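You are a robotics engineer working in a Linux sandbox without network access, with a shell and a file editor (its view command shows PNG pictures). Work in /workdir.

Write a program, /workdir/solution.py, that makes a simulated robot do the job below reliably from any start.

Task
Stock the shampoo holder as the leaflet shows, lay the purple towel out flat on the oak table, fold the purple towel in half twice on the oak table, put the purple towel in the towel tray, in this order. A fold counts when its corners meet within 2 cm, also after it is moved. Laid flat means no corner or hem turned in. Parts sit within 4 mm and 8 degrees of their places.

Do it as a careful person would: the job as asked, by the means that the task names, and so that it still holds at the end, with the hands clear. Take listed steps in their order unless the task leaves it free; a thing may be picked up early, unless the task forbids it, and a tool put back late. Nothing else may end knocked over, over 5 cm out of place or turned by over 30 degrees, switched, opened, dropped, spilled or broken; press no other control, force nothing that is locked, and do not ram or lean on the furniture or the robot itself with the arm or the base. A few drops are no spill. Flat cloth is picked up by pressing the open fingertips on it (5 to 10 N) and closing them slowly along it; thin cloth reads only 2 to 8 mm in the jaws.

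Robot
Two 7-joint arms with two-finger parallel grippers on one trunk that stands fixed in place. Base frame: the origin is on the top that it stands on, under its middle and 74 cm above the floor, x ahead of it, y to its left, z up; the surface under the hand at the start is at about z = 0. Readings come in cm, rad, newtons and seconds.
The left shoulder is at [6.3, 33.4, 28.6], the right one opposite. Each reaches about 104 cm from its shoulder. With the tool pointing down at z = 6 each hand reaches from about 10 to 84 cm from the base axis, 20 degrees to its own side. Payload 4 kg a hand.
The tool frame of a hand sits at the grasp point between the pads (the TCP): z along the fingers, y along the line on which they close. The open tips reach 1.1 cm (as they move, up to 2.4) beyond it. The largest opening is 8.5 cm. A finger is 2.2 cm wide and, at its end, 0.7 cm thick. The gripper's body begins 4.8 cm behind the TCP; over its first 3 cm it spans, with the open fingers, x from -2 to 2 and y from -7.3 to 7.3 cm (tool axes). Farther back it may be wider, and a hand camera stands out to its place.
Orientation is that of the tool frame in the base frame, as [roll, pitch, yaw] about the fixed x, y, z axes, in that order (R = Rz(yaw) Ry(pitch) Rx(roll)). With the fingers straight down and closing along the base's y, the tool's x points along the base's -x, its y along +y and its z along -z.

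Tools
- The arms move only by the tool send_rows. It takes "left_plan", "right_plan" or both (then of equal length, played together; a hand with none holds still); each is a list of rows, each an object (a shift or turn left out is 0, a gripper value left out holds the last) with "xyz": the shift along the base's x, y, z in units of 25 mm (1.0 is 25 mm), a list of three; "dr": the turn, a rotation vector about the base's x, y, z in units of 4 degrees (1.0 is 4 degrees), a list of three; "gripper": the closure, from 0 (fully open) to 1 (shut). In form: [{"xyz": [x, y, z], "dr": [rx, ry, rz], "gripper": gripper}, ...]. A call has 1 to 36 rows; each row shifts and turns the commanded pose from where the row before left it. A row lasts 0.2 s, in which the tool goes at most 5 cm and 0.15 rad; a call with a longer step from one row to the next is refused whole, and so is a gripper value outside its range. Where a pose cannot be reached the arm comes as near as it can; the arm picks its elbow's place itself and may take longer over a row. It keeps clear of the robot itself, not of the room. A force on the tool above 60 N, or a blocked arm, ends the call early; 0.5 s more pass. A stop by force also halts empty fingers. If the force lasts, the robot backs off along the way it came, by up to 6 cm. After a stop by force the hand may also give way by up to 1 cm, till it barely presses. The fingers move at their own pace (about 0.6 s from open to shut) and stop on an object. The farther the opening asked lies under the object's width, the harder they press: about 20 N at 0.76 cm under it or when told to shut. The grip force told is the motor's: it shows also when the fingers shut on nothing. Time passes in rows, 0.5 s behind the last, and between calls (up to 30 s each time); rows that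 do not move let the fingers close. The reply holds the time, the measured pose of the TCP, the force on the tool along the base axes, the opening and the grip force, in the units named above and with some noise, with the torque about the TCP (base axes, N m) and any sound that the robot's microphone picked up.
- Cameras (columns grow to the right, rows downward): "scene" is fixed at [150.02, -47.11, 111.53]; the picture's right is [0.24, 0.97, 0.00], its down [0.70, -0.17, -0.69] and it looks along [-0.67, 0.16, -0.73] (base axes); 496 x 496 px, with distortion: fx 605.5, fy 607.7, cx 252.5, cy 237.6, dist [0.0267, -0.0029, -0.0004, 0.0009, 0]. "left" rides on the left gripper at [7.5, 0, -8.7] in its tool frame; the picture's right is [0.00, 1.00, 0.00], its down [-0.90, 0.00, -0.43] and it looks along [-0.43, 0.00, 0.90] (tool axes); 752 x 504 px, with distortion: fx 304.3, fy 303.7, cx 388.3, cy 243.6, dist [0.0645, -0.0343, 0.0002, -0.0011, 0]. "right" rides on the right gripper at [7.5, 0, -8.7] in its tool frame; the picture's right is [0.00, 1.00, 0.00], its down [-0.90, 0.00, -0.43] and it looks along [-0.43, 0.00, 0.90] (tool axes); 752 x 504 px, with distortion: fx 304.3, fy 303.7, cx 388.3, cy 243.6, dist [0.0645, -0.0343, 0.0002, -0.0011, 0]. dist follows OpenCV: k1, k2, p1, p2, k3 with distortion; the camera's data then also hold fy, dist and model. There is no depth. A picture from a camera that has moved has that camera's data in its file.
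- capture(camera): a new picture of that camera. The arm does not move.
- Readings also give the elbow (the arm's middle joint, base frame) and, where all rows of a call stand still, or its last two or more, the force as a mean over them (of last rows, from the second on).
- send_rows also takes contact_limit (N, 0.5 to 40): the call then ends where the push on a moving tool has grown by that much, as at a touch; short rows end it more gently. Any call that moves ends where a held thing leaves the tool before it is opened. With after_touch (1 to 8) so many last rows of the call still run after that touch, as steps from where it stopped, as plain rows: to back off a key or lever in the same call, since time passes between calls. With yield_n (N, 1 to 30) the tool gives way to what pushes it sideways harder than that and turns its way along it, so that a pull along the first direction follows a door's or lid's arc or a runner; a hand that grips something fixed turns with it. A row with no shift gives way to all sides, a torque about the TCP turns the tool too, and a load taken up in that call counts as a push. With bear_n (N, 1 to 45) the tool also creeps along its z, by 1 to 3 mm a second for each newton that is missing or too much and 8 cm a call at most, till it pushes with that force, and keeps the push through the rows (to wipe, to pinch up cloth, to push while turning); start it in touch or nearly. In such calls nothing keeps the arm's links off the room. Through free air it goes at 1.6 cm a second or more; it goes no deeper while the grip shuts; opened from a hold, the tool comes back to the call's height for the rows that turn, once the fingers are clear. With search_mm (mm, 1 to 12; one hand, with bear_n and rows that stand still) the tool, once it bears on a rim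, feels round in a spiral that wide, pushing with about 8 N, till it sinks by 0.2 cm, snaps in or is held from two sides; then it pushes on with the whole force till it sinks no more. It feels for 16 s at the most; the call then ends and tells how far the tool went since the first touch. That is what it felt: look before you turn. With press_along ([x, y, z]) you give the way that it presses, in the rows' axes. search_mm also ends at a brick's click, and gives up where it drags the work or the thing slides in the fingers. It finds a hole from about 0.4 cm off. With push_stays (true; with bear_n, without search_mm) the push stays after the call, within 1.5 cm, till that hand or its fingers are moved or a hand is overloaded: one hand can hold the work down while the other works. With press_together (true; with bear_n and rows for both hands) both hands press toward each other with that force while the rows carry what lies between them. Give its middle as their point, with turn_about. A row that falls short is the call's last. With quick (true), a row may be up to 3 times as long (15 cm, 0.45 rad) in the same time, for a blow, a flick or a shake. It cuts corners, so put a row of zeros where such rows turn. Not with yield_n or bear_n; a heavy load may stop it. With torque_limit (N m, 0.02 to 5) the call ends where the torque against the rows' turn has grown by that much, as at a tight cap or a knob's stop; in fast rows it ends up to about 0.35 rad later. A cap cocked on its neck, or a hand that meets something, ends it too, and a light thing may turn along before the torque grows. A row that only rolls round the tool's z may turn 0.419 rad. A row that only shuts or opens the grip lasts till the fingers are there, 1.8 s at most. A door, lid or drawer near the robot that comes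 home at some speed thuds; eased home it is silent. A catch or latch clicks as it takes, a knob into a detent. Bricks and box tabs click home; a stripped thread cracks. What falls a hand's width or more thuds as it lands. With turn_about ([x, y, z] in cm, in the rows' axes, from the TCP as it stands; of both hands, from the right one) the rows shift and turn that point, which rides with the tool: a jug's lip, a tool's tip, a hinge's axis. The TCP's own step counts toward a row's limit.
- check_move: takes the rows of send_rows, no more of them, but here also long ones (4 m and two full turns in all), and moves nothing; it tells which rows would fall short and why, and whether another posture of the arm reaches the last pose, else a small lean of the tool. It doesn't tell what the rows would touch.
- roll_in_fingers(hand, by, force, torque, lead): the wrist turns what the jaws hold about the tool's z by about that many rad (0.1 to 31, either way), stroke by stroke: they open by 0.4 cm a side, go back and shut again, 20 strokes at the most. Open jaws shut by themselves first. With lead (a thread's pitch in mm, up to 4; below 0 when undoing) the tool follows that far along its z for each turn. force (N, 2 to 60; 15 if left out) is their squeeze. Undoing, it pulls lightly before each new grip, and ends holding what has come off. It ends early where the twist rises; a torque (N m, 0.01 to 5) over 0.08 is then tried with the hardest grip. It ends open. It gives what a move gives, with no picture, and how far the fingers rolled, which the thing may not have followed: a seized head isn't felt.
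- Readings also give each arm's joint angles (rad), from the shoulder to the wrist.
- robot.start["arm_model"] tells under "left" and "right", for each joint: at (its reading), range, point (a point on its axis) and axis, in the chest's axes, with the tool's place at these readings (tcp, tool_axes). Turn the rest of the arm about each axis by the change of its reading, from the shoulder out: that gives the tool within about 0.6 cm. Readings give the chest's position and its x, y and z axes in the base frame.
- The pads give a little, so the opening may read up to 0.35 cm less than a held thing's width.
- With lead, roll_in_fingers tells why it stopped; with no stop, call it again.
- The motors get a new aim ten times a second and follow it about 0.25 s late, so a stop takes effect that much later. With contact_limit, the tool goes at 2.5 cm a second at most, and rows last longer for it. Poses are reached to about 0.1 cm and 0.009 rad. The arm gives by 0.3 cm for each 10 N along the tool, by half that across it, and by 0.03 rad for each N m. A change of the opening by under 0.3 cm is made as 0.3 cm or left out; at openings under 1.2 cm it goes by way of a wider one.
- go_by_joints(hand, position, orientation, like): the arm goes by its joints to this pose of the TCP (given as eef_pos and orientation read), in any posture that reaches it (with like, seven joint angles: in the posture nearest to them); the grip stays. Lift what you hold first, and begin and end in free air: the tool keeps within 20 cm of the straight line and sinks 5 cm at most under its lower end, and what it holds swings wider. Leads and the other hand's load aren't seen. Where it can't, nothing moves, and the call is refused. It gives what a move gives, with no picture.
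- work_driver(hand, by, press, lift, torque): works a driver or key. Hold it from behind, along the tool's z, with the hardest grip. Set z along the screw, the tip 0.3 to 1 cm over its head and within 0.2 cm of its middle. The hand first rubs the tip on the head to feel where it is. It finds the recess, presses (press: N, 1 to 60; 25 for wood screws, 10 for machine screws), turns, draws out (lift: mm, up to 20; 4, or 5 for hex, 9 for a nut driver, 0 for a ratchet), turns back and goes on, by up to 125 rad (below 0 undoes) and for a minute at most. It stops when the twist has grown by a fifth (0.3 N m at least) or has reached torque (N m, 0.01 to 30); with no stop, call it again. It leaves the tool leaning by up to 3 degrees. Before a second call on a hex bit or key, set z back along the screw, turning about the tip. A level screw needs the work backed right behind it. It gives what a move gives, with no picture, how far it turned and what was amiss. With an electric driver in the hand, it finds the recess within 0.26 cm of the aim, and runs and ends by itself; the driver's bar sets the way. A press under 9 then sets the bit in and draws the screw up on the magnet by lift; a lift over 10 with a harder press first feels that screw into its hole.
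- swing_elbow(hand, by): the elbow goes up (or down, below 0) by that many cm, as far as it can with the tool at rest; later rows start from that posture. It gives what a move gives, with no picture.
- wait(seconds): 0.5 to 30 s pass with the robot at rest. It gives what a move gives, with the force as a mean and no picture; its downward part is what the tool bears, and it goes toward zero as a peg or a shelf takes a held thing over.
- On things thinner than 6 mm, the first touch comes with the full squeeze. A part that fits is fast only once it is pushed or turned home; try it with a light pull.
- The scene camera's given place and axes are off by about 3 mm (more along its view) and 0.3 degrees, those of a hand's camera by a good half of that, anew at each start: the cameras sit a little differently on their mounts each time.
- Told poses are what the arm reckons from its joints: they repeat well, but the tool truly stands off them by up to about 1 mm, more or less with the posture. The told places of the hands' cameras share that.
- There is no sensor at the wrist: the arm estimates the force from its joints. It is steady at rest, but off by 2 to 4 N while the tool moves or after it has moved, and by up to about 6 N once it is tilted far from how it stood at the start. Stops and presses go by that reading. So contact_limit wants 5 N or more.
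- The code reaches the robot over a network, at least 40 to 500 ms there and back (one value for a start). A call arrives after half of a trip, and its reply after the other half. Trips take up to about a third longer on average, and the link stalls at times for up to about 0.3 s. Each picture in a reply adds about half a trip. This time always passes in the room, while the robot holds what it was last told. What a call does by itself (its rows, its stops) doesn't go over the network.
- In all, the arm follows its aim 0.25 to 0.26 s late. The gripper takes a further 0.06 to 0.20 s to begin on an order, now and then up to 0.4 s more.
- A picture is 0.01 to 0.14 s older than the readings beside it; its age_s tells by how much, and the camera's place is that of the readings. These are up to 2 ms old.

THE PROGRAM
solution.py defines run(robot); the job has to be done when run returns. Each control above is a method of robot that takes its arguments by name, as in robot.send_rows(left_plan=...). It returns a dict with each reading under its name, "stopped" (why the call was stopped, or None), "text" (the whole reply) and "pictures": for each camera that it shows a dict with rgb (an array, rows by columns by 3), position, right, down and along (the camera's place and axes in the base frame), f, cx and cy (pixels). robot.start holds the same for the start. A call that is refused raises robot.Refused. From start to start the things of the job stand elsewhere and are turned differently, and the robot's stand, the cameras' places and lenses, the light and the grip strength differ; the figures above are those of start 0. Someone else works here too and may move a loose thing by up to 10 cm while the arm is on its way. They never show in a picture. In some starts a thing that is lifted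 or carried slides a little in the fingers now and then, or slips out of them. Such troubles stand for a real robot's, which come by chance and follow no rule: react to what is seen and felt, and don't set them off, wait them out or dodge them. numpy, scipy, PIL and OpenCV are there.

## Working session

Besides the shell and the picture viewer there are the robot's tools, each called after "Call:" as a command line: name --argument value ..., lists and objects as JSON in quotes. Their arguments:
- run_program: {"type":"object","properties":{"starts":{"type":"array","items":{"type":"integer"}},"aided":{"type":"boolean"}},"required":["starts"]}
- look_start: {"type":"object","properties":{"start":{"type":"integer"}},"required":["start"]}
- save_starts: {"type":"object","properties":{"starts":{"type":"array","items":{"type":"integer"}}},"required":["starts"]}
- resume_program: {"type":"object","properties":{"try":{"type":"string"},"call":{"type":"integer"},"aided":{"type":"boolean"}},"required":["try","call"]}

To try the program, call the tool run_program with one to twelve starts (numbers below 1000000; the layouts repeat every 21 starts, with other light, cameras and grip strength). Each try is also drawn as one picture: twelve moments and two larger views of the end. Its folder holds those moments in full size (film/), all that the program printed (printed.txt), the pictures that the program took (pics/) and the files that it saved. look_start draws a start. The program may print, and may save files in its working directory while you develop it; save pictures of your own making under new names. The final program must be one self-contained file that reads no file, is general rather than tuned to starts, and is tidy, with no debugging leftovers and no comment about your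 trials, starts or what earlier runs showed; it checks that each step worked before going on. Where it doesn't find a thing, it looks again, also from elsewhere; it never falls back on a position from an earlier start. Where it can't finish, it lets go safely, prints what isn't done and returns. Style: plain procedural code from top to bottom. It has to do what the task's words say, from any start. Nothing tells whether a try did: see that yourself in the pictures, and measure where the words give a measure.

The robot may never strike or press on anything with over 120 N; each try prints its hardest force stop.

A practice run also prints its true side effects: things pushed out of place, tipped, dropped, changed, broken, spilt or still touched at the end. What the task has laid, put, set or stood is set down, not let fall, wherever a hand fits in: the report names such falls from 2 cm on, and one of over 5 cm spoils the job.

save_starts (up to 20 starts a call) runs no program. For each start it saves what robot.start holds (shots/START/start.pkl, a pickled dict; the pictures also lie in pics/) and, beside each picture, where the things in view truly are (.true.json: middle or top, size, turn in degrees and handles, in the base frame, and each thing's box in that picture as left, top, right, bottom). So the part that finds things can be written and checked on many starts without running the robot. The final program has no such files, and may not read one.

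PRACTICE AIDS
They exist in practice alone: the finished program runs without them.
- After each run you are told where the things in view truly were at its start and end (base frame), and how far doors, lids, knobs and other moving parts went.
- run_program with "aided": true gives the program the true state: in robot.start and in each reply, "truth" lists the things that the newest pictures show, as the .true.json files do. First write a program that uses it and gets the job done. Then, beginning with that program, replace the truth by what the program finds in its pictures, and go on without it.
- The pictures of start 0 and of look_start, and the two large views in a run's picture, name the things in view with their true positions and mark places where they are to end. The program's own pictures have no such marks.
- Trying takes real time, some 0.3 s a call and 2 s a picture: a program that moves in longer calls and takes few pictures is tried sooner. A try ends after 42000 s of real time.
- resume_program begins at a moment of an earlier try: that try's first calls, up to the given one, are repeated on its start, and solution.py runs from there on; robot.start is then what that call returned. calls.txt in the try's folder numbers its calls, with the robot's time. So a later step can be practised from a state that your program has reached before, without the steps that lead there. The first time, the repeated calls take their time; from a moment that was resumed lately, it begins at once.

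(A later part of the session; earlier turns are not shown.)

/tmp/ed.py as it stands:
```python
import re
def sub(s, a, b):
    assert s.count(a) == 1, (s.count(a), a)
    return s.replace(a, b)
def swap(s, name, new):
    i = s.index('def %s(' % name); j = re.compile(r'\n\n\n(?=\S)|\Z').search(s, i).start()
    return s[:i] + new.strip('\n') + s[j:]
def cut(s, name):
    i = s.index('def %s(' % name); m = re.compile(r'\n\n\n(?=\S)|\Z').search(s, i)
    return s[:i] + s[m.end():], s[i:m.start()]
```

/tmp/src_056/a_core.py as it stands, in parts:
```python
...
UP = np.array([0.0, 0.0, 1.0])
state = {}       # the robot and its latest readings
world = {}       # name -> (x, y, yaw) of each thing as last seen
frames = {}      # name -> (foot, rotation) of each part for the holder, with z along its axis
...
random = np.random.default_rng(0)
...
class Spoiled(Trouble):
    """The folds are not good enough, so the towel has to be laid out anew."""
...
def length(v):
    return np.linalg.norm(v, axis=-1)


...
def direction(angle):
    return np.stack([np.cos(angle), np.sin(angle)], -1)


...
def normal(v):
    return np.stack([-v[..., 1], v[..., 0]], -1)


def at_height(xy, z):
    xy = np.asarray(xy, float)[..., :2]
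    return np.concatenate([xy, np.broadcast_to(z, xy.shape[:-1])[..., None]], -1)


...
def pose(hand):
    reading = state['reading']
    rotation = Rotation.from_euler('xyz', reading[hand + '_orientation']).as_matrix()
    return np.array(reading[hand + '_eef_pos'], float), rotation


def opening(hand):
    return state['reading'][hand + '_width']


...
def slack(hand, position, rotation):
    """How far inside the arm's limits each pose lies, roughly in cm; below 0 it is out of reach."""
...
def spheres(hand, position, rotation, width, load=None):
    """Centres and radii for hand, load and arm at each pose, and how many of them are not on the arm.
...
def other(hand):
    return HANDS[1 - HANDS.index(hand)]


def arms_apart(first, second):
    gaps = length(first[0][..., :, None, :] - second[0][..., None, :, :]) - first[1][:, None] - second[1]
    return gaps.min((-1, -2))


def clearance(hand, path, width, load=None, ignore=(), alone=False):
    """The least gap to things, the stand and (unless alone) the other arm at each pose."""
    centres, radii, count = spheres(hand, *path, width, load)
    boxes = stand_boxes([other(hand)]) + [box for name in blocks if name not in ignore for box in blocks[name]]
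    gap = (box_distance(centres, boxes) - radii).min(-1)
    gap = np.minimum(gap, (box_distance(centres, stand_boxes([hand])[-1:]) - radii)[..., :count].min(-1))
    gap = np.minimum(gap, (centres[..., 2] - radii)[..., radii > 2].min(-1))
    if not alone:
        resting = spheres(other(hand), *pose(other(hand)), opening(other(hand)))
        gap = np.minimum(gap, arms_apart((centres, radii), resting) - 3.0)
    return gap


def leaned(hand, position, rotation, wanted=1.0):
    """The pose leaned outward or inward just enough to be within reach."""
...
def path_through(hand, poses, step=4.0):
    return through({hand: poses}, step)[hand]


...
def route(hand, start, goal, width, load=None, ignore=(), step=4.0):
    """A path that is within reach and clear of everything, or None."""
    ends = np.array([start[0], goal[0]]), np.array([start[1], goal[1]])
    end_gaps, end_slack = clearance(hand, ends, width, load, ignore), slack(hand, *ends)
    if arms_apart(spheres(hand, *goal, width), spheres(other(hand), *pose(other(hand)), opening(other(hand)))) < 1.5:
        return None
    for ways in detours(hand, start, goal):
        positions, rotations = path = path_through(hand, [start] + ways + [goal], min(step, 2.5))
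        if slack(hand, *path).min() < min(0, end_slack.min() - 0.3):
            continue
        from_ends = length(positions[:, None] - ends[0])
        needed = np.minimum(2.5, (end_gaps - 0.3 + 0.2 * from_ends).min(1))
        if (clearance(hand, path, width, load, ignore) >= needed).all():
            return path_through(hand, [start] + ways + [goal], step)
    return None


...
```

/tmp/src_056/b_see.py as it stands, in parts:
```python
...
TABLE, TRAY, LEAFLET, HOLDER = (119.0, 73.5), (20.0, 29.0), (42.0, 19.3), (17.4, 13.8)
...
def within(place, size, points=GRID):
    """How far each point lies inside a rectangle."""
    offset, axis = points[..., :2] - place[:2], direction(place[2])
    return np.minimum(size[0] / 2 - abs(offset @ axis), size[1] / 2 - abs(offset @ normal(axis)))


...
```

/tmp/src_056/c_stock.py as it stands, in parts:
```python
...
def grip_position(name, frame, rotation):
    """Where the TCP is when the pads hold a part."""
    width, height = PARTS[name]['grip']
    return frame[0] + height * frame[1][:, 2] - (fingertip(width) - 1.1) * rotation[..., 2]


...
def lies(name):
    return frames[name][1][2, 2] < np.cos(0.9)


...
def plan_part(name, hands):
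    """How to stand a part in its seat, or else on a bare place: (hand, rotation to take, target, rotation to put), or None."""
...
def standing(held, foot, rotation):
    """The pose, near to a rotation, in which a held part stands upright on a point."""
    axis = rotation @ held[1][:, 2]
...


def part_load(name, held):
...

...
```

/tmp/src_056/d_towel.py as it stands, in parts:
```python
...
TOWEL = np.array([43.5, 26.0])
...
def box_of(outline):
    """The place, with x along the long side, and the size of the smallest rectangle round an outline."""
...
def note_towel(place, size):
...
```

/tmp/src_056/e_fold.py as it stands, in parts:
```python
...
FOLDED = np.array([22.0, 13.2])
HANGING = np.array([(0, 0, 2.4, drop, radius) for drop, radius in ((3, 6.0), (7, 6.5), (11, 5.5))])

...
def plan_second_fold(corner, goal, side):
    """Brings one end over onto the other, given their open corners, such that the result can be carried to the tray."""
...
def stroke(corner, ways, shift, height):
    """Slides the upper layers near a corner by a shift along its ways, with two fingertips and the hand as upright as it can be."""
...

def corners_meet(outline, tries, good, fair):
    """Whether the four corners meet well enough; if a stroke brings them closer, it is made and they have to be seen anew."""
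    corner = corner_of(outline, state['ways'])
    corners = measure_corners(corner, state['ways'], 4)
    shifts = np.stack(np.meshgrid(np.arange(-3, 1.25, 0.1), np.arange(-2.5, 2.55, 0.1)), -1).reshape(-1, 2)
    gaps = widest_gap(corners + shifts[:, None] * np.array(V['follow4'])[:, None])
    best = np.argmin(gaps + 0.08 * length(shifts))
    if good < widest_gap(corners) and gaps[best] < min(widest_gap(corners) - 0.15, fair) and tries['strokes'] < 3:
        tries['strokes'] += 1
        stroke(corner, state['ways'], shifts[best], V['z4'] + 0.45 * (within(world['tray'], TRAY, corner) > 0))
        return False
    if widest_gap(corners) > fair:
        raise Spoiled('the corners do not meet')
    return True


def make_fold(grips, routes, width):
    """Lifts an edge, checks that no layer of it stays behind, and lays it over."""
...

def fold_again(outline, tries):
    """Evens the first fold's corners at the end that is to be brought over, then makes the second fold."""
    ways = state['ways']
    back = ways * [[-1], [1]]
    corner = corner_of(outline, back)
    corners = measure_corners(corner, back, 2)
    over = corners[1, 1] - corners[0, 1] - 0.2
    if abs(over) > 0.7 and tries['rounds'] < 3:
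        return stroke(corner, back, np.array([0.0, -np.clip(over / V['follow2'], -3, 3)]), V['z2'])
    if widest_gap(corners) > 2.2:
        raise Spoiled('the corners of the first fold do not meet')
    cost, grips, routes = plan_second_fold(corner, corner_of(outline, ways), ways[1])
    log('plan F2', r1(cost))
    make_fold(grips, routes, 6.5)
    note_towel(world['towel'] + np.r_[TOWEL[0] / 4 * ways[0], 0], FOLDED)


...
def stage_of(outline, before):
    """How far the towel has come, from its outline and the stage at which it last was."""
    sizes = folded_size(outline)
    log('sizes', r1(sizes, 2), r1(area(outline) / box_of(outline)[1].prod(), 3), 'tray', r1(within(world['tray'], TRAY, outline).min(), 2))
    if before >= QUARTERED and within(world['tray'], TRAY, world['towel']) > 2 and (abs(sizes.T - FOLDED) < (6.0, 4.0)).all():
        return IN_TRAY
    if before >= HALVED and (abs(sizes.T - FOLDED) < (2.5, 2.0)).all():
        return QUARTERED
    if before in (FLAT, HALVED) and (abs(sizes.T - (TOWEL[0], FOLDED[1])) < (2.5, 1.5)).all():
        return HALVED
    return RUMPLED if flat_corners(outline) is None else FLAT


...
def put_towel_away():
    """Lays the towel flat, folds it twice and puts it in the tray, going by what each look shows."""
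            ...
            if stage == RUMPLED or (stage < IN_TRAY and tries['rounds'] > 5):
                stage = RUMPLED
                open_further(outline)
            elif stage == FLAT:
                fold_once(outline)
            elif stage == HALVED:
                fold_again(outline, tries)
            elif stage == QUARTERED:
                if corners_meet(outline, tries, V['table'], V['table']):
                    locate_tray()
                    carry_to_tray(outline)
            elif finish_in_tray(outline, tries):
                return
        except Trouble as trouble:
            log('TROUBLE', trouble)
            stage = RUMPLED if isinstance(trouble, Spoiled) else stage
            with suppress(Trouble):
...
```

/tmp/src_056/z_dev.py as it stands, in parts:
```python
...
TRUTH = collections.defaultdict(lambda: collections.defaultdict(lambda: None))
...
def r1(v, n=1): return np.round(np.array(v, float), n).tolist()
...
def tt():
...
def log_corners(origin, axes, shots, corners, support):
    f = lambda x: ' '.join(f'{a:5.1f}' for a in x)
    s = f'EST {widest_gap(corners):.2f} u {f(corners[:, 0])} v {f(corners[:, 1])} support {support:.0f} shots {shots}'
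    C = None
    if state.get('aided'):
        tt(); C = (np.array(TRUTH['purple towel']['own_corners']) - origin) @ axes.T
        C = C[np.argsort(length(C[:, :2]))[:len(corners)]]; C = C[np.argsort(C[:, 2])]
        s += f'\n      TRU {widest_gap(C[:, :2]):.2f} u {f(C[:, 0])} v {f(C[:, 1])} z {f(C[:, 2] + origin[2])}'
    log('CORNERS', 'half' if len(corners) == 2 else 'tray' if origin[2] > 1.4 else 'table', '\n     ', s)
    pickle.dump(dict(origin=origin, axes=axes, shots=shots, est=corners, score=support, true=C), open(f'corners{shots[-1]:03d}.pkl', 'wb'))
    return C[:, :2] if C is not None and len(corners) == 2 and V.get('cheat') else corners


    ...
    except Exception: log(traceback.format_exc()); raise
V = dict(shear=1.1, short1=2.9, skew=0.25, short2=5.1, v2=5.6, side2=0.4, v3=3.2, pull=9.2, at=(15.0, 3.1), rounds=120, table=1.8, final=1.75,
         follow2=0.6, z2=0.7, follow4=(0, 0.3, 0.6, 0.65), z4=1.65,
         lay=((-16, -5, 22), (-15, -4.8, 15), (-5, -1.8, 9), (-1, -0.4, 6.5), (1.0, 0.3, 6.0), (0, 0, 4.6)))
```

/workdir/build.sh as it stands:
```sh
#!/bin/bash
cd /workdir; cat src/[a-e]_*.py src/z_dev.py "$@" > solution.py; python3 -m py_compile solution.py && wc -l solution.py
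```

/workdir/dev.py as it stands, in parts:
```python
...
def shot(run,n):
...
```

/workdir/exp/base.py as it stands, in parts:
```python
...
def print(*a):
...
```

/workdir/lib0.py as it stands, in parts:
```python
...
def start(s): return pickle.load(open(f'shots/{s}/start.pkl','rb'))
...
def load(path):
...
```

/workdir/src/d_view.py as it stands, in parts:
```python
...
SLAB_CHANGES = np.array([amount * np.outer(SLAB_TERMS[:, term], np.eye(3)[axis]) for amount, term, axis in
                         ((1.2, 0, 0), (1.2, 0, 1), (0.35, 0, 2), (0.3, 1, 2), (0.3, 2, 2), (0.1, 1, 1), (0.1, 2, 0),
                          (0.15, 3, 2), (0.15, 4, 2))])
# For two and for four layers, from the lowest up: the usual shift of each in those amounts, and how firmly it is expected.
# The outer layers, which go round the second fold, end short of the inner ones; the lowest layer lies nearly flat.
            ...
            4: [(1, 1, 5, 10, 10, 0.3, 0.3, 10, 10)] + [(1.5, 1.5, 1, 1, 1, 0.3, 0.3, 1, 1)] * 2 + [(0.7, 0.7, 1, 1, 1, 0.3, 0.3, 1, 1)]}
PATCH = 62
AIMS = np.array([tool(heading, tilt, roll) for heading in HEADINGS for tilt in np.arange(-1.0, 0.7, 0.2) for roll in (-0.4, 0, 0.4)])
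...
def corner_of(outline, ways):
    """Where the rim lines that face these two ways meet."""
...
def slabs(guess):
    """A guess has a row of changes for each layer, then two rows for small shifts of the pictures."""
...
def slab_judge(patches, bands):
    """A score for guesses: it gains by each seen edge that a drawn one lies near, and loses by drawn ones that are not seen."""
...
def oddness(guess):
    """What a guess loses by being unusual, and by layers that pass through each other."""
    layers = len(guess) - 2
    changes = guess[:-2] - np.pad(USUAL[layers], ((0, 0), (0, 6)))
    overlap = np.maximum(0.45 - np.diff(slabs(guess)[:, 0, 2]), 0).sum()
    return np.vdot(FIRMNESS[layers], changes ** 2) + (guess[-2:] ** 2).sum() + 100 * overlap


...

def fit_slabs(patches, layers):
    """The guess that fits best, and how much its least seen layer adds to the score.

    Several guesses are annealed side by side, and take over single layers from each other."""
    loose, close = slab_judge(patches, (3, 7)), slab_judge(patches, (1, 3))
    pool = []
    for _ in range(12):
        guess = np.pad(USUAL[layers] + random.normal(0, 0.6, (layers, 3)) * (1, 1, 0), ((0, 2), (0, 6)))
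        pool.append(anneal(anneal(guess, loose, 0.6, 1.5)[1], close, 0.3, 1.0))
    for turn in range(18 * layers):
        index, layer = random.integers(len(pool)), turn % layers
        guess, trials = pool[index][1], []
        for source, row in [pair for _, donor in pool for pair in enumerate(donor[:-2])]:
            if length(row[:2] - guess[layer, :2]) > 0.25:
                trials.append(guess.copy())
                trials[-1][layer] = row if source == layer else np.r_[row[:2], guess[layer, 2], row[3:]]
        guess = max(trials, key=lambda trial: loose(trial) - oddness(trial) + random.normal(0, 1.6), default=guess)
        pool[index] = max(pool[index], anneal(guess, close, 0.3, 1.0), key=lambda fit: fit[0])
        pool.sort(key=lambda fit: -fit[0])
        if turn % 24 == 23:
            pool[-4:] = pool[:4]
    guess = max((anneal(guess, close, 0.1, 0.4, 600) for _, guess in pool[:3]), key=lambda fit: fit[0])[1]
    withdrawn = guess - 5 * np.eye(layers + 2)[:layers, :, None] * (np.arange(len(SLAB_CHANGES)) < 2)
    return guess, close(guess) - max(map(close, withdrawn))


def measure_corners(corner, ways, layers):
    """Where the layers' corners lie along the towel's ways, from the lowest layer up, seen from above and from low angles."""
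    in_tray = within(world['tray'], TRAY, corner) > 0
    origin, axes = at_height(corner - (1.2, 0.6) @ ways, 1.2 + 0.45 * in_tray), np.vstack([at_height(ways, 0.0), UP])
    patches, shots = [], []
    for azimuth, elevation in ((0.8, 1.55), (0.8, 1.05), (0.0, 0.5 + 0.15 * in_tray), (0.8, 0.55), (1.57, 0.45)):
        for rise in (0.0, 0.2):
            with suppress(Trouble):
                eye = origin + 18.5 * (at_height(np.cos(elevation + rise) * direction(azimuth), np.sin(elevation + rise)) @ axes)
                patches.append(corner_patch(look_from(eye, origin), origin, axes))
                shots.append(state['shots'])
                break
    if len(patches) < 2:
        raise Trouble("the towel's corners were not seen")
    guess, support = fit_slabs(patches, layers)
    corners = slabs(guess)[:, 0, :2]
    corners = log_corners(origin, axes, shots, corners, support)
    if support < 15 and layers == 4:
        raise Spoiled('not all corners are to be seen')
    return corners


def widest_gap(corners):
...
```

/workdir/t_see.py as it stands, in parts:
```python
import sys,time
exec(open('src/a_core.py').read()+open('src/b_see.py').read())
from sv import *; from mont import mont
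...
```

```bash
cd /workdir; cat > t_carry.py <<'E'
exec(open('dev.py').read())
import re
if len(sys.argv)>2: exec(open(sys.argv[2]).read())
log=lambda *a:None; tr=lambda n:None
H=[]; t0=time.time()
for d in sorted(glob.glob('runs/%s_*'%sys.argv[1])):
    L=open(d+'/log.txt').read().split('\n'); out=[]
    for i,l in enumerate(L):
        if '] grip ' not in l: continue
        pl=next(x for x in L[i::-1] if '] plan ' in x or '] shift' in x)
        m=re.match(r'\[\d+\] plan (\w+ \w+) (\w+)',pl)
        if not m: continue
        name,hand=m[1],m[2]; n=int(next(x for x in L[i:] if ' shot ' in x).split()[2])
        shot(d[5:],n); random=np.random.default_rng(0)
        if lies(name): continue
        p=plan_part(name,[hand])
        if not p: continue
        _,take,target,put=p; frame=frames[name]; P,R=grip_position(name,frame,take),take
        held=(frame[0]-P)@R,R.T@frame[1]; load=part_load(name,held); low=standing(held,at_height(target,globals().get('LOW',5.0)),put)
        path=route(hand,(P+globals().get('LIFT',4)*UP,R),low,opening(hand),load,[name],2.5)
        if path is None: out.append(name[:5]+' none'); continue
        z=(path[0]+path[1]@held[0])[:,2]; out.append(f'{name[:5]} {z.max():4.1f} n{len(z):2d}'); H.append((z.max(),z.mean(),len(z)))
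    print(d[5:],' | '.join(out))
H=np.array(H); print(np.round(H.mean(0),1),'share over 7:',np.mean(H[:,0]>7).round(2),time.time()-t0)
E
python3 t_carry.py 056
```

```text
056_start157 shamp  8.1 n41 | rinse 20.1 n23 | tonic 20.2 n31 | mask   5.9 n30 | scalp 38.2 n46
056_start158 shamp  8.1 n14 | rinse  8.0 n47 | tonic 35.2 n42 | mask  31.2 n44 | scalp 33.3 n40
056_start159 shamp  8.0 n10 | rinse  8.0 n10 | tonic 14.2 n24 | mask  17.9 n47 | scalp 41.3 n36
056_start160 shamp  8.1 n20 | rinse  8.0 n20 | tonic 14.0 n37 | mask   5.9 n16 | scalp 33.2 n49
056_start162 shamp 28.4 n53 | shamp 14.2 n27 | shamp  6.0 n 2 | rinse  8.1 n26 | tonic  8.1 n24 | mask  11.9 n21 | scalp 30.4 n30
056_start164 shamp  8.2 n24
056_start165 shamp  8.0 n 9 | rinse  8.1 n20 | tonic 20.0 n28 | mask  17.9 n29 | scalp 31.8 n30
056_start166 shamp 27.4 n51 | rinse 20.1 n20 | tonic 14.1 n21 | mask  17.9 n45 | scalp 24.7 n37
056_start167 shamp  8.1 n24 | rinse  8.0 n16 | tonic 20.1 n23 | mask   5.9 n26 | scalp 38.2 n38
056_start175 shamp  8.0 n13 | rinse  8.0 n18 | tonic  8.1 n22 | mask  17.9 n22 | scalp 31.8 n30
056_start176 shamp 20.2 n29 | rinse 14.1 n22 | tonic  8.0 n14 | mask  18.0 n24 | scalp 38.1 n32
056_start182 shamp  8.0 n11 | rinse 20.0 n23 | tonic 20.0 n24 | mask  17.9 n38 | scalp 33.1 n31
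[17.7 13.2 27.7] share over 7: 0.93 15.650508165359497
```

```bash
cd /workdir; cat > /tmp/p1.py <<'E'
def detours(hand, start, goal, low):
    positions, rotations = path_through(hand, [start, goal])
    def lifted(end, height, shift=(0.0, 0.0)):
        return leaned(hand, at_height(end[0][:2] + shift, max(height, end[0][2])), end[1])
    def roundabout(height):
        middle = positions[random.integers(len(positions))], rotations[random.integers(len(positions))]
        return [lifted(start, random.uniform(0, height), random.normal(0, 3, 2)), lifted(middle, height, random.normal(0, 10 if low else 14, 2)),
                lifted(goal, random.uniform(0, height), random.normal(0, 3, 2))]
    yield []
    for height in range(10, 47, 3 if low else 6):
        yield [lifted(start, height), lifted(goal, height)]
        yield from (roundabout(height) for _ in range(NN * low))
    yield from (roundabout(random.uniform(12, 48)) for _ in range(250))
def route(hand, start, goal, width, load=None, ignore=(), step=4.0):
    ends = np.array([start[0], goal[0]]), np.array([start[1], goal[1]])
    end_gaps, end_slack = clearance(hand, ends, width, load, ignore), slack(hand, *ends)
    if arms_apart(spheres(hand, *goal, width), spheres(other(hand), *pose(other(hand)), opening(other(hand)))) < 1.5:
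        return None
    for ways in detours(hand, start, goal, load is not None):
        positions, rotations = path = path_through(hand, [start] + ways + [goal], min(step, 2.5))
        if slack(hand, *path).min() < min(0, end_slack.min() - 0.3):
            continue
        if load is not None and within(world['table'], TABLE, positions).min() < min(10, within(world['table'], TABLE, ends[0]).min() - 1): continue
        from_ends = length(positions[:, None] - ends[0])
        needed = np.minimum(2.5, (end_gaps - 0.3 + 0.2 * from_ends).min(1))
        if (clearance(hand, path, width, load, ignore) >= needed).all():
            return path_through(hand, [start] + ways + [goal], step)
    return None
NN=40; LIFT=3; LOW=4.0
E
python3 t_carry.py 056 /tmp/p1.py
```

```text
056_start157 shamp  5.1 n39 | rinse  5.0 n20 | tonic 11.2 n23 | mask   5.9 n31 | scalp  8.1 n39
056_start158 shamp  5.1 n12 | rinse  5.0 n45 | tonic 20.2 n46 | mask   9.0 n37 | scalp 17.1 n47
056_start159 shamp  5.0 n 8 | rinse  5.0 n 8 | tonic  5.2 n18 | mask  14.9 n43 | scalp 14.1 n27
056_start160 shamp  8.1 n21 | rinse  5.0 n18 | tonic  5.0 n30 | mask   5.9 n17 | scalp 14.1 n44
056_start162 shamp  5.2 n41 | shamp  8.2 n28 | shamp  5.0 n 2 | rinse  8.1 n27 | tonic  5.1 n22 | mask   8.9 n19 | scalp 17.1 n23
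056_start164 shamp  5.2 n25
056_start165 shamp  5.0 n 7 | rinse  5.1 n18 | tonic  8.0 n20 | mask  17.9 n29 | scalp 17.1 n26
056_start166 shamp  5.1 n44 | rinse 17.1 n18 | tonic  5.1 n14 | mask  17.9 n45 | scalp 14.2 n26
056_start167 shamp  8.1 n25 | rinse  8.0 n17 | tonic  8.1 n17 | mask   5.9 n27 | scalp  5.1 n22
056_start175 shamp  5.0 n11 | rinse  5.0 n16 | tonic  5.1 n20 | mask  14.9 n26 | scalp  8.2 n27
056_start176 shamp  8.2 n22 | rinse  8.1 n26 | tonic  5.0 n12 | mask  18.0 n25 | scalp 17.1 n21
056_start182 shamp  5.0 n 9 | rinse  8.0 n16 | tonic  8.0 n16 | mask   8.9 n36 | scalp 14.1 n22
[ 9.   7.6 24.5] share over 7: 0.55 30.263713359832764
```

```bash
cd /workdir; cat cfit.py; cat cev.py; ls runs/05[3-5]*/corners*.pkl | wc -l; ls /tmp/*.pkl /tmp/cfit* 2>/dev/null | head; sed -n 1,13p src/b_see.py
```

```text
# offline evaluation of the corner fit: python3 cfit.py 'runs glob' [patch file]
import os; os.environ['OMP_NUM_THREADS']='1'; os.environ['OPENBLAS_NUM_THREADS']='1'
exec(open('dev.py').read())
cv2.setNumThreads(1)
from multiprocessing import Pool
pats=sys.argv[1].split(',')
for p in sys.argv[2:]: exec(open(p).read())
files=[f for p in pats for f in sorted(glob.glob(f'runs/{p}*/corners*.pkl'))]
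def one(f):
    global random
    random=np.random.default_rng(int(os.environ.get('SEED',0)))
    c=pickle.load(open(f,'rb')); run=f.split('/')[1]
    if c['true'] is None: return None
    patches=[corner_patch(shot(run,n),c['origin'],c['axes']) for n in c['shots']]
    t=time.time(); score,g=fit_slabs(patches,len(c['true']))[::-1]; pickle.dump((patches,g,c),open('/tmp/cf_'+run[4:]+'_'+str(c['shots'][0])+'.pkl','wb')); return run[4:]+':'+str(c['shots'][0]),c['origin'][2]>1.4,slabs(g)[:,0],c['true'],score,time.time()-t
with Pool(2) as P: R=[r for r in P.map(one,files,1) if r]
f=lambda x:' '.join(f'{a:5.1f}' for a in x); E=[]
for name,tray,e,t,s,dt in R:
    d=e[:,:2]-t[:,:2]; d=d-np.median(d,0); ge,gt=widest_gap(e[:,:2]),widest_gap(t[:,:2]); E.append((ge-gt,*length(d)))
    if os.environ.get('ALL') or abs(ge-gt)>0.25 or length(d).max()>0.45: print(f"{name:14s} {'tray ' if tray else 'table'} est {ge:.2f} tru {gt:.2f} du {f(d[:,0])} dv {f(d[:,1])} score {s:.0f}")
E=np.array(E); print(len(E),'gap err mean %.2f median|.| %.2f  >0.25: %d  >0.5: %d'%(E[:,0].mean(),np.median(abs(E[:,0])),(abs(E[:,0])>0.25).sum(),(abs(E[:,0])>0.5).sum()),'layer err median',r1(np.median(E[:,1:],0),2),'>0.5',(E[:,1:]>0.5).sum(0),'time %.1f'%np.mean([r[-1] for r in R]))
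exec(open('dev.py').read())
f=lambda x,n=1:' '.join(f'{a:5.{n}f}' for a in x)
FIRMNESS=FIRMNESS*0
for fn in sorted(glob.glob('/tmp/cf_*.pkl')):
    patches,g,c=pickle.load(open(fn,'rb')); J=slab_judge(patches,(1,3)); s=J(g); ev=[]
    for k in range(4):
        h=g.copy(); h[k,:2]-=5; ev.append(s-J(h))
    e=slabs(g)[:,0]; t=c['true']
    print(fn[13:-4].ljust(8),'tray ' if c['origin'][2]>1.4 else 'table',f'{widest_gap(e[:,:2]):.2f} {widest_gap(t[:,:2]):.2f}','ev',f(ev,0),'dz',f(e[:,2]-0.24-t[:,2],2),'z',f(e[:,2]-0.24,2),'s',round(s))
31
/tmp/cf_start147_103.pkl
/tmp/cf_start147_129.pkl
/tmp/cf_start147_139.pkl
/tmp/cf_start147_145.pkl
/tmp/cf_start147_80.pkl
/tmp/cf_start148_109.pkl
/tmp/cf_start148_115.pkl
/tmp/cf_start148_68.pkl
/tmp/cf_start148_99.pkl
/tmp/cf_start149_112.pkl


# ---------------------------------------------------------------- the things of the job

TABLE, TRAY, LEAFLET, HOLDER = (119.0, 73.5), (20.0, 29.0), (42.0, 19.3), (17.4, 13.8)
LEAFLET_TOP = (-4.3, 26.5)
PLATE = 0.8

# In the leaflet's order. Sections are (radius, bottom, top), and the crown is the one best seen from above.
# A grip is (width, height) and a ring (outer radius, top); a part settles upright from the given lean.
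# Seats are in the holder's frame, which has its label at -y.
BOTTLE = dict(sections=[(1.85, 0.2, 8.1), (1.37, 8.1, 11.2)], coloured=(2.5, 5.0, 8.0), crown=('pale', 1),
              grip=(3.75, 6.8), ring=(2.4, 3.0), settles=0.05)
```

```bash
cd /workdir; cp -r src /tmp/src_056b; python3 - <<'E'
exec(open('dev.py').read())
f=lambda x,n=1:' '.join(f'{a:5.{n}f}' for a in x); R=[]
for fn in sorted(glob.glob('/tmp/cf_*.pkl')):
    patches,g,c=pickle.load(open(fn,'rb'))
    if len(g)!=6: continue
    J=slab_judge(patches,(1,3)); s=J(g); ev=[]
    for k in range(4):
        h=g.copy(); h[k,:2]-=5; ev.append(s-J(h))
    e=slabs(g)[:,0]; t=c['true']
    R.append((min(ev),fn[13:-4].ljust(8),'tray ' if c['origin'][2]>1.4 else 'table',f'{widest_gap(e[:,:2]):.2f} {widest_gap(t[:,:2]):.2f}','ev',f(ev,0),'tru u',f(t[:,0]),'v',f(t[:,1])))
for r in sorted(R)[:16]: print(*r[1:])
E
```

```text
152_120  table 1.79 1.61 ev     0     0    80   -15 tru u   0.3   1.1   1.3   0.2 v  -0.4  -0.2   0.2  -0.9
147_80   table 1.47 1.58 ev     0    37    87   -12 tru u   0.5   1.5   0.8   0.1 v  -0.2  -0.2   0.5  -0.9
147_129  table 1.50 1.51 ev    -1    17    62   -12 tru u   0.7   1.5   1.3   0.3 v   0.3   0.1   0.4  -0.7
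150_75   tray  2.02 2.13 ev     0    18    14   -11 tru u  -0.0   1.2   1.0  -0.9 v   0.3   0.2   0.6   0.4
148_68   table 1.42 1.51 ev     0    19    71   -10 tru u   0.8   1.4   0.9  -0.1 v   0.0   0.3   0.7   0.1
149_70   table 2.39 2.20 ev    14    13    33   -10 tru u   0.1   1.2   0.9  -0.7 v   0.3   0.2   0.5  -1.0
153_110  table 1.94 1.94 ev    -0    -0    94   -10 tru u  -0.6   0.6   1.1   0.1 v   0.3   0.1   0.6  -1.1
163_76   tray  2.10 2.20 ev     7     2    -7    -1 tru u   1.1   1.2   0.9  -1.0 v   0.8   0.3   0.6   0.0
150_87   tray  1.32 2.55 ev     1    92    -3    11 tru u  -1.3   0.6   1.2  -0.1 v  -0.1  -0.1   0.3   0.5
147_103  table 1.33 1.27 ev    -2     5    63    15 tru u   0.7   1.4   1.2   0.1 v  -0.2   0.2   0.7   0.2
147_139  tray  1.55 2.02 ev    17    28     9    -2 tru u   0.2   1.4   1.0   0.2 v   1.2   0.1   0.2  -0.8
150_101  tray  2.06 2.05 ev     0     0    62    -2 tru u  -0.4   0.3   1.0  -1.0 v  -0.7  -0.8  -0.1   0.3
163_62   table 1.07 0.98 ev     0    -1    48     8 tru u   0.4   0.9   0.9  -0.1 v   0.1   0.2   0.6   0.4
148_99   table 1.66 1.35 ev    14    -1    39     5 tru u   0.1   1.1   0.9  -0.1 v   0.7  -0.2   0.6   0.3
150_81   tray  2.08 2.28 ev     0    81    -1    15 tru u  -1.1   0.7   1.1  -0.7 v  -0.2  -0.2   0.3   0.4
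155_97   table 2.16 2.00 ev     0    -0   106     1 tru u   0.0   0.9   1.3   0.2 v   0.3   0.0   0.4  -1.3
```

```bash
cd /workdir; rm /tmp/cf_*.pkl; ALL=1 python3 cfit.py 055 | sort -k20 -n | awk '{print $NF, $0}' | sort -n | cut -c1-140 | head -34
```

```text
-0 start150:93    tray  est 1.62 tru 2.51 du   0.7   0.3  -1.6  -0.3 dv  -0.1   0.6  -0.2   0.1 score -0
0 start150:101   tray  est 2.00 tru 2.05 du   0.1   0.1  -0.1  -0.1 dv   0.1   0.3  -0.2  -0.1 score 0
1 start150:87    tray  est 1.42 tru 2.55 du   1.1   0.3  -1.8  -0.3 dv  -0.2   0.4   0.1  -0.1 score 1
5 start150:81    tray  est 2.04 tru 2.28 du   1.3   0.2  -2.2  -0.2 dv  -0.0   0.5   0.0  -0.1 score 5
6 start150:75    tray  est 2.07 tru 2.13 du   0.5  -0.0  -0.0   0.0 dv  -0.4   0.1  -0.0   0.0 score 6
8 start150:65    table est 1.74 tru 1.60 du  -0.1   0.0   0.2  -0.0 dv  -0.1  -0.0   0.0   0.0 score 8
11 start149:70    table est 2.42 tru 2.20 du  -0.0   0.0   0.2  -0.0 dv   0.2  -0.4   0.1  -0.1 score 11
12 start156:122   table est 1.54 tru 1.32 du   0.1  -0.1   0.2  -0.1 dv  -0.1   0.9   0.1  -0.1 score 12
13 start156:66    table est 1.00 tru 4.25 du  -0.8   0.7  -0.7   0.7 dv  -1.4   1.1  -1.1   2.8 score 13
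14.4 31 gap err mean -0.16 median|.| 0.07  >0.25: 4  >0.5: 3 layer err median [0.15, 0.12, 0.13, 0.08] >0.5 [6 5 4 1] time 14.4
21 start152:120   table est 1.82 tru 1.61 du   0.1  -0.0   0.0  -0.1 dv   0.1  -0.1   0.1  -0.1 score 21
22 start153:110   table est 2.08 tru 1.94 du   0.1  -0.0   0.0  -0.1 dv  -0.0   0.0   0.0  -0.0 score 22
23 start148:99    table est 1.40 tru 1.35 du  -0.1   0.0   0.3  -0.0 dv   0.0  -0.0   0.1  -0.1 score 23
23 start152:61    table est 1.58 tru 1.58 du  -0.2  -0.0   0.0   0.1 dv  -0.1   0.1   0.0  -0.0 score 23
24 start147:103   table est 1.21 tru 1.27 du   0.2  -0.1   0.0  -0.0 dv  -0.0   0.0   0.0  -0.0 score 24
24 start148:68    table est 1.41 tru 1.51 du  -0.1  -0.0   0.0   0.1 dv   0.0  -0.1   0.1  -0.0 score 24
26 start163:62    table est 1.01 tru 0.98 du  -0.0  -0.0   0.0   0.0 dv  -0.0   0.1   0.0  -0.0 score 26
27 start152:87    table est 1.74 tru 1.66 du   0.1  -0.0   0.0  -0.1 dv  -0.0  -0.0   0.1   0.0 score 27
28 start151:70    tray  est 1.43 tru 1.61 du   0.2  -0.2  -0.0   0.0 dv   0.0  -0.1   0.3  -0.0 score 28
31 start149:112   table est 1.51 tru 1.46 du  -0.1  -0.0   0.0   0.1 dv  -0.0  -0.3   0.0   0.0 score 31
32 start155:97    table est 2.21 tru 2.00 du   0.1  -0.1   0.0  -0.0 dv  -0.0   0.0   0.2  -0.0 score 32
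35 start147:80    table est 1.57 tru 1.58 du   0.0  -0.2  -0.0   0.1 dv  -0.1   0.0   0.0  -0.0 score 35
37 start147:139   tray  est 1.54 tru 2.02 du   0.0  -0.0   0.0  -0.0 dv  -0.5  -0.0   0.0   0.0 score 37
37 start148:109   tray  est 1.81 tru 1.80 du   0.1  -0.1   0.1  -0.1 dv  -0.1  -0.2   0.1   0.1 score 37
38 start147:129   table est 1.52 tru 1.51 du   0.2  -0.0  -0.1   0.0 dv  -0.1  -0.0   0.1   0.0 score 38
38 start153:64    table est 2.66 tru 2.61 du  -0.1   0.1  -0.1   0.2 dv  -0.7   0.1  -0.1   0.2 score 38
41 start163:76    tray  est 2.20 tru 2.20 du  -0.1   0.0   0.0  -0.0 dv  -0.1   0.0  -0.0   0.1 score 41
44 start148:115   tray  est 1.63 tru 1.72 du   0.0  -0.0   0.1  -0.1 dv  -0.1  -0.0   0.0   0.1 score 44
46 start151:60    table est 1.43 tru 1.42 du   0.2  -0.1  -0.0   0.0 dv  -0.1  -0.2   0.2   0.1 score 46
46 start163:103   table est 1.06 tru 0.98 du  -0.2   0.0  -0.0   0.0 dv  -0.2   0.0  -0.0   0.0 score 46
48 start147:145   tray  est 1.45 tru 1.50 du   0.0  -0.0   0.0  -0.0 dv  -0.2  -0.2   0.2   0.2 score 48
62 start149:124   tray  est 1.14 tru 1.14 du   0.0  -0.0   0.0  -0.0 dv  -0.1  -0.0   0.0   0.0 score 62
```

```bash
cd /workdir; python3 - <<'E'
exec(open('/tmp/ed.py').read())
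p='src/a_core.py'; s=open(p).read()
s=swap(s,'detours','''
def detours(hand, start, goal, low):
    """Ever higher and more roundabout lists of way poses between two poses; to stay low, it goes round things first."""
    positions, rotations = path_through(hand, [start, goal])

    def lifted(end, height, shift=(0.0, 0.0)):
        return leaned(hand, at_height(end[0][:2] + shift, max(height, end[0][2])), end[1])

    def roundabout(height, scatter):
        middle = random.choice(positions), random.choice(rotations)
        return [lifted(start, random.uniform(0, height), random.normal(0, 3, 2)),
                lifted(middle, height, random.normal(0, scatter, 2)),
                lifted(goal, random.uniform(0, height), random.normal(0, 3, 2))]

    yield []
    for height in range(10, 47, 3 if low else 6):
        yield [lifted(start, height), lifted(goal, height)]
        yield from (roundabout(height, 10) for _ in range(40 * low))
    yield from (roundabout(random.uniform(12, 48), 14) for _ in range(400))
''')
s=sub(s,'''    """A path that is within reach and clear of everything, or None."""''','''    """A path that is within reach and clear of everything, or None. A load is kept low and over the table."""''')
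s=sub(s,'''    for ways in detours(hand, start, goal):
        positions, rotations = path = path_through(hand, [start] + ways + [goal], min(step, 2.5))
        if slack(hand, *path).min() < min(0, end_slack.min() - 0.3):
            continue
''','''    for ways in detours(hand, start, goal, load is not None):
        positions, rotations = path = path_through(hand, [start] + ways + [goal], min(step, 2.5))
        if slack(hand, *path).min() < min(0, end_slack.min() - 0.3):
            continue
        if load is not None and within(world['table'], TABLE, positions).min() < min(10, within(world['table'], TABLE, ends[0]).min() - 2):
            continue
''')
s=sub(s,"[..., radii > 2]","[..., radii > 1.8]")
open(p,'w').write(s)

p='src/d_view.py'; s=open(p).read()
i=s.index('# For two and for four layers'); j=s.index('PATCH = 62')
s=s[:i]+'''# For the four layers, from the lowest up: the usual shift of each in those amounts, and how firmly it is expected.
# The outer layers, which go round the second fold, end short of the inner ones; the lowest layer lies nearly flat.
LAYERS = 4
USUAL = np.pad([(0.3, 0.15, -2.6), (0.9, 0.1, -0.9), (0.95, 0.25, 0.6), (0.0, 0.1, 2.6)], ((0, 0), (0, 6)))
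FIRMNESS = [(1, 1, 5, 10, 10, 0.3, 0.3, 10, 10)] + [(1.5, 1.5, 1, 1, 1, 0.3, 0.3, 1, 1)] * 2 + [(0.7, 0.7, 1, 1, 1, 0.3, 0.3, 1, 1)]
'''+s[j:]
s=sub(s,'''    layers = len(guess) - 2
    changes = guess[:-2] - np.pad(USUAL[layers], ((0, 0), (0, 6)))
''','')
s=sub(s,"np.vdot(FIRMNESS[layers], changes ** 2)","np.vdot(FIRMNESS, (guess[:-2] - USUAL) ** 2)")
s=sub(s,"def fit_slabs(patches, layers):","def fit_slabs(patches):")
s=sub(s,"guess = np.pad(USUAL[layers] + random.normal(0, 0.6, (layers, 3)) * (1, 1, 0), ((0, 2), (0, 6)))","guess = np.pad(USUAL + random.normal(0, 0.6, USUAL.shape) * shifts, ((0, 2), (0, 0)))")
s=sub(s,"    pool = []\n","    pool, shifts = [], np.arange(len(SLAB_CHANGES)) < 2\n")
s=sub(s,"range(18 * layers)","range(18 * LAYERS)"); s=sub(s,"turn % layers","turn % LAYERS")
s=sub(s,"guess - 5 * np.eye(layers + 2)[:layers, :, None] * (np.arange(len(SLAB_CHANGES)) < 2)","guess - 5 * np.eye(len(guess))[:LAYERS, :, None] * shifts")
s=sub(s,"def measure_corners(corner, ways, layers):","def measure_corners(corner, ways):")
s=sub(s,"fit_slabs(patches, layers)","fit_slabs(patches)"); s=sub(s,"if support < 15 and layers == 4:","if support < 15:")
s=sub(s,"    corners = log_corners(","    log_corners(")
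open(p,'w').write(s)

p='src/e_fold.py'; s=open(p).read()
s=swap(s,'corners_meet','''
def corners_meet(outline, tries, good, fair):
    """Whether the four corners meet well enough; if a stroke brings them closer, it is made and they have to be seen anew."""
    corner = corner_of(outline, state['ways'])
    corners = measure_corners(corner, state['ways'])
    shifts = np.stack(np.meshgrid(*[np.arange(-2.5, 2.55, 0.1)] * 2), -1).reshape(-1, 2)
    gaps = widest_gap(corners + shifts[:, None] * FOLLOW)
    best = np.argmin(gaps + 0.08 * length(shifts))
    if good < widest_gap(corners) and gaps[best] < min(widest_gap(corners) - 0.15, fair) and tries['strokes'] < 3:
        tries['strokes'] += 1
        stroke(corner, state['ways'], shifts[best], V['z4'] + 0.45 * (within(world['tray'], TRAY, corner) > 0))
        return False
    if widest_gap(corners) > fair:
        raise Spoiled('the corners do not meet')
    return True
''')
s=sub(s,"HANGING = ","FOLLOW = np.array([(0, 0), (0, 0), (0, 0.35), (0.75, 0.8)])  # how far each layer goes along with a stroke, along each way\nHANGING = ")
s=swap(s,'fold_again','''
def fold_again(outline):
    ways = state['ways']
    cost, grips, routes = plan_second_fold(corner_of(outline, ways * [[-1], [1]]), corner_of(outline, ways), ways[1])
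    log('plan F2', r1(cost))
    make_fold(grips, routes, 6.5)
    note_towel(world['towel'] + np.r_[TOWEL[0] / 4 * ways[0], 0], FOLDED)
''')
s=sub(s,"fold_again(outline, tries)","fold_again(outline)")
s=sub(s,"within(world['tray'], TRAY, world['towel']) > 2 and (abs(sizes.T - FOLDED) < (6.0, 4.0)).all():","within(world['tray'], TRAY, world['towel']) > 0 and (abs(box_of(outline)[1] - FOLDED) < (6.0, 4.0)).all():")
s=sub(s,"corners_meet(outline, tries, V['table'], V['table'])","corners_meet(outline, tries, 1.55, V['table'])")
open(p,'w').write(s)

p='src/z_dev.py'; s=open(p).read()
s=sub(s,"    return C[:, :2] if C is not None and len(corners) == 2 and V.get('cheat') else corners\n","")
s=sub(s,"shear=1.1, short1=2.9, skew=0.25, short2=5.1, v2=5.6, side2=0.4","shear=0.85, short1=3.0, skew=0.4, short2=4.95, v2=5.6, side2=0.55")
s=sub(s,"table=1.8","table=1.75"); s=sub(s,"follow2=0.6, z2=0.7, follow4=(0, 0.3, 0.6, 0.65), ","")
open(p,'w').write(s)
E
sed -i 's/fit_slabs(patches,len(c\[.true.\]))/fit_slabs(patches)/; s/if c\[.true.\] is None: return None/if c["true"] is None or len(c["true"])!=4: return None/' cfit.py
cat > exp/r3.py <<'E'

LIMIT = 1400
class Timeout(BaseException): pass
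_obs = observe_towel
def observe_towel(*a):
    if state['reading']['clock'] > LIMIT and (not a or a[0] < 1.0) or state['reading']['clock'] > LIMIT + 120: raise Timeout()
    return _obs(*a)
def play_strokes():
    for z in dice.permutation([1.7, 1.9, 2.1, 2.1]):
        with suppress(Trouble):
            corner = np.array(TRUTH['purple towel']['own_corners'])[:, :2].mean(0) + (0.5, 0.3) @ state['ways']
            stroke(corner, state['ways'], 1.5 * direction(dice.uniform(0, 2 * np.pi)), float(z))
_run1 = run
def run(robot):
    global dice
    dice = np.random.default_rng(int(abs(robot.start['left_eef_pos'][0]) * 1000))
    try:
        _run1(robot)
        while state['reading']['clock'] < LIMIT:
            play_strokes()
            if state['reading']['clock'] > LIMIT - 420: break
            log('AGAIN'); put_towel_away(); log('END', tt())
    except Timeout: log('TIMEOUT')
    except Exception: log(traceback.format_exc())
E
./build.sh exp/r3.py; cat mock.py | head -70; python3 t_carry.py 055 | tail -13
```

```text
2183 solution.py
# offline smoke test of the towel pipeline with a kinematic mock robot
import sys,glob,pickle,os,time,traceback
os.makedirs('/tmp/mock',exist_ok=True)
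src=''.join(open('/workdir/src/'+f).read() for f in sorted(os.listdir('/workdir/src')) if f.endswith('.py'))
W=pickle.load(open('/workdir/worlds.pkl','rb'))
S=pickle.load(open(sorted(glob.glob('/workdir/runs/054_start13/shot*.pkl'))[0],'rb'))
os.chdir('/tmp/mock'); os.system('rm -f *'); exec(src)
def log(*a): builtins.print(f"[{R.r['clock']:.0f}]",*a)
class Mock:
    class Refused(Exception): pass
    def __init__(s,reading): s.r={k:v for k,v in reading.items() if k not in('pictures','truth')}; s.r['stopped']=None; s.r['text']=''; s.towel=None; s.thick=0.5
    def reply(s):
        for h in HANDS:
            P=np.array(s.r[h+'_eef_pos']); Rm=Rotation.from_euler('xyz',s.r[h+'_orientation']).as_matrix(); s.r[h+'_elbow']=posture(h,P,Rm)[0].tolist(); s.r[h+'_joint angles']=[0]*7
        return dict(s.r)
    def send_rows(s,**k):
        for h in HANDS:
            for row in k.get(h+'_plan',[]):
                assert length(np.array(row.get('xyz',[0,0,0])))<=2.0001 and length(np.array(row.get('dr',[0,0,0])))*np.radians(4)<=0.1501,row
                s.r[h+'_eef_pos']=(np.array(s.r[h+'_eef_pos'])+2.5*np.array(row.get('xyz',[0,0,0]))).tolist()
                s.r[h+'_orientation']=(Rotation.from_rotvec(np.array(row.get('dr',[0,0,0]))*4,degrees=True)*Rotation.from_euler('xyz',s.r[h+'_orientation'])).as_euler('xyz').tolist()
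                if 'gripper' in row: s.r[h+'_width']=max(8.5*(1-row['gripper']),1.8)
        s.r['clock']+=0.7+0.2*max(len(k.get(h+'_plan',[])) for h in HANDS)
        return s.reply()
    def check_move(s,**k): return {}
    def swing_elbow(s,**k): return s.reply()
    def go_by_joints(s,hand,position,orientation,like): s.r[hand+'_eef_pos']=position; s.r[hand+'_orientation']=orientation; return s.reply()
    def capture(s,camera):
        pic={k:S[k] for k in ('f','fy','cx','cy','dist')}
        P,Rm=pose(camera if camera in HANDS else 'left'); A=LENS@Rm.T; A=unit(A)
        pic.update(position=P+Rm@CAMERA,right=A[0],down=A[1],along=A[2]); v=dict(pic,axes=A)
        u,w=np.meshgrid(np.arange(752),np.arange(504)); xy=cv2.undistortPoints(np.stack([u,w],-1).reshape(-1,1,2).astype(float),np.array([[pic['f'],0,pic['cx']],[0,pic['fy'],pic['cy']],[0,0,1]]),np.array(pic['dist'],float)).reshape(504,752,2)
        rays=np.concatenate([xy,np.ones((504,752,1))],-1)@A; hit=lambda z: pic['position']+rays*((z-pic['position'][2])/np.minimum(rays[...,2:],-1e-3))
        im=np.zeros((504,752,3),np.uint8); im[:]=(190,150,100)
        im[within(world['tray'],TRAY,hit(2.2))>0]=(200,200,200)
        if not any(opening(h)<2 and pose(h)[0][2]>4 for h in HANDS): im[within(s.towel[0],s.towel[1],hit(s.thick))>0]=(110,70,150)
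        pic['rgb']=im; s.r['clock']+=0.3
        return {'pictures':{camera:pic},'text':''}
V['rounds']=14
for k in map(int,sys.argv[1:]):
    state.clear(); world.clear(); world.update(W[k]['world']); blocks.clear(); blocks.update(W[k]['blocks']); R=Mock(W[k]['reading']); state.update(robot=R,reading=R.reply(),setbacks=0)
    stocked.update(PARTS); note('holder',world['holder']); R.towel=(world['towel'].copy(),(20,15))
    def wrapf(name,after):
        f=globals().setdefault('_o'+name,globals()[name])
        def g(*a): r=f(*a); after(); return r
        globals()[name]=g
    def st(place,size,t): R.towel=(np.array(place),size); R.thick=t
    wrapf('lay_by_one',lambda: st(world['spread'],(40,17),0.4)); wrapf('lay_by_two',lambda: st(world['spread'],TOWEL,0.4))
    wrapf('fold_once',lambda: st(world['spread']+np.r_[6.5*state['ways'][1],0],(43.5,13),0.9))
    wrapf('fold_again',lambda: length(world['towel'][:2]-R.towel[0][:2])>5 and st(world['towel'],FOLDED,1.4)); wrapf('carry_to_tray',lambda: st(world['towel'],FOLDED,1.9)); wrapf('tug_into_tray',lambda: st(world['towel'],FOLDED,1.9))
    gaps=[1.5,0.3,1.9,1.0,1.6,1.2,1,1,1,1]; _f=globals().setdefault('_ofit',fit_slabs)
    def fit_slabs(p,n):
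        g=np.zeros((n+2,9)); 
        if os.environ.get('FIT'): _f(p,n)
        g[n//2:n,1]=gaps.pop(0)/1.2; return g,50
    t0=time.time()
    try: put_towel_away(); draw_back(); log('OK',k,time.time()-t0)
    except Exception: log(traceback.format_exc())
055_start147 shamp  8.0 n13 | rinse  8.2 n28 | rinse  8.2 n20 | tonic  8.1 n24 | mask   5.9 n18 | scalp 11.1 n25 | scalp 14.1 n26
055_start148 shamp  8.0 n22 | rinse  8.0 n14 | tonic 11.0 n24 | mask  14.9 n23 | scalp 17.2 n48
055_start149 shamp  8.0 n13 | rinse  8.1 n11 | tonic 11.0 n45 | mask   6.0 n13 | scalp 23.2 n28
055_start150 shamp  8.0 n 8 | rinse  8.0 n16 | tonic  8.0 n20 | mask  17.9 n25 | scalp 17.1 n26
055_start151 shamp  8.1 n16 | rinse  8.0 n13 | tonic  8.0 n12 | mask   5.9 n22 | scalp 11.3 n32
055_start152 shamp  8.0 n14 | rinse 14.0 n18 | tonic  8.0 n16 | mask  17.9 n45 | scalp 17.1 n24
055_start153 shamp  5.2 n14 | rinse  8.0 n12 | tonic  8.1 n13 | mask  17.9 n44 | scalp 17.1 n46
055_start154 shamp  8.0 n13 | rinse  8.0 n18 | tonic  8.1 n22 | mask  14.9 n25 | scalp  8.2 n16 | scalp 11.1 n24
055_start155 shamp 17.2 n26 | rinse  8.1 n26 | tonic  8.0 n14 | mask  18.0 n24 | scalp 17.1 n33 | scalp 17.2 n31
055_start156 shamp  8.2 n13 | rinse  8.0 n21 | tonic  8.0 n24 | mask   8.9 n18 | scalp 17.1 n25
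055_start161 shamp  8.0 n11 | rinse 11.0 n17 | tonic  8.0 n16 | mask   5.9 n38 | scalp 14.1 n25
055_start163 shamp  8.2 n22 | rinse  8.0 n18 | tonic  8.0 n16 | mask  17.9 n26 | scalp  8.1 n39
[10.8  8.9 22.4] share over 7: 0.92 42.97457194328308
```

```bash
cd /workdir; sed -i 's/range(10, 47, 3 if low else 6)/range(10, 47, 2 if low else 6)/; s/range(40 \* low)/range(25 * low)/' src/a_core.py; python3 - <<'E'
exec(open('/tmp/ed.py').read())
s=open('mock.py').read()
s=sub(s,"def fit_slabs(p,n):","def fit_slabs(p,n=4):"); s=sub(s,"_f(p,n)","_f(p)"); s=sub(s,"g[n//2:n,1]=gaps.pop(0)/1.2","g[3,0]=-gaps.pop(0)/1.2"); s=sub(s,"[1.5,0.3,1.9,1.0,1.6,1.2,1,1,1,1]","[1.9,1.0,2.4,1.2,1,1,1,1]")
open('mock.py','w').write(s)
E
FIT=1 python3 mock.py 13 2>&1 | grep -v "shot\|view\|elbow" | cut -c1-170 | tail -42; python3 t_carry.py 056 | tail -4; ./build.sh exp/r3.py; cp -r src /tmp/src_057
```

```text
[749]    > 103 
[749] towel [75.14, 45.55, 0.0] [21.91, 13.19] area 0.253 1 None
[749] sizes [[21.87, 21.9], [13.05, 13.05]] 0.989 tray -3.48
[749] STAGE 4
[749] plan tug 1.9
[751]    > 105 
[751] pinch left [64.2, 45.5] [1.0, 0.01] tilt -0.0 shift -0.05 1.0
[752]    > 107 
[755]    > 108 
[759]    > 109 
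[759]    shut True -0.15 1.8 [0.7, 0.1, -0.2]
[762]    > 110 
[762]    laid [1.8] None
[764]    > 111 
[766]    > 112 
[766] towel [68.15, 45.5, 0.0] [21.9, 13.2] area 0.253 1 None
[766] sizes [[21.88, 21.9], [13.05, 13.05]] 0.99 tray 3.41
[766] STAGE 4
[767]    > 114 
[768] tray [68.15, 45.5, 1.58] [68.14, 45.5, 1.58] 1.0 [None]
[769]    > 116 
[771]    > 118 
[775]    > 120 
[779]    > 121 
[779] CORNERS tray 
[779] STROKE [2.5, 0.0] 2.1 left [-0.2, 0.0] 4.9 [[1.0, 0.0], [0.0, -1.0]] None
[782]    > 123 
[787]    > 124 
[787]    stroked None
[790]    > 125 
[791] towel [68.15, 45.5, 0.0] [21.9, 13.2] area 0.253 1 None
[791] sizes [[21.87, 21.9], [13.05, 13.05]] 0.989 tray 3.42
[791] STAGE 4
[793]    > 127 
[795]    > 129 
[798]    > 131 
[802]    > 132 
[804]    > 133 
[804] CORNERS tray 
[807]    > 135 
[808]    > 136 
[808] OK 13 62.37457847595215
056_start175 shamp  6.0 n11 | rinse  6.0 n16 | tonic  6.1 n20 | mask  15.9 n20 | scalp  9.2 n27
056_start176 shamp 10.2 n22 | rinse  8.1 n26 | tonic  6.0 n12 | mask  16.0 n22 | scalp 17.1 n18
056_start182 shamp  6.0 n 9 | rinse  6.0 n16 | tonic  8.0 n16 | mask   5.9 n36 | scalp  7.1 n24
[ 9.5  8.  24.3] share over 7: 0.55 33.51270008087158
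2183 solution.py
```

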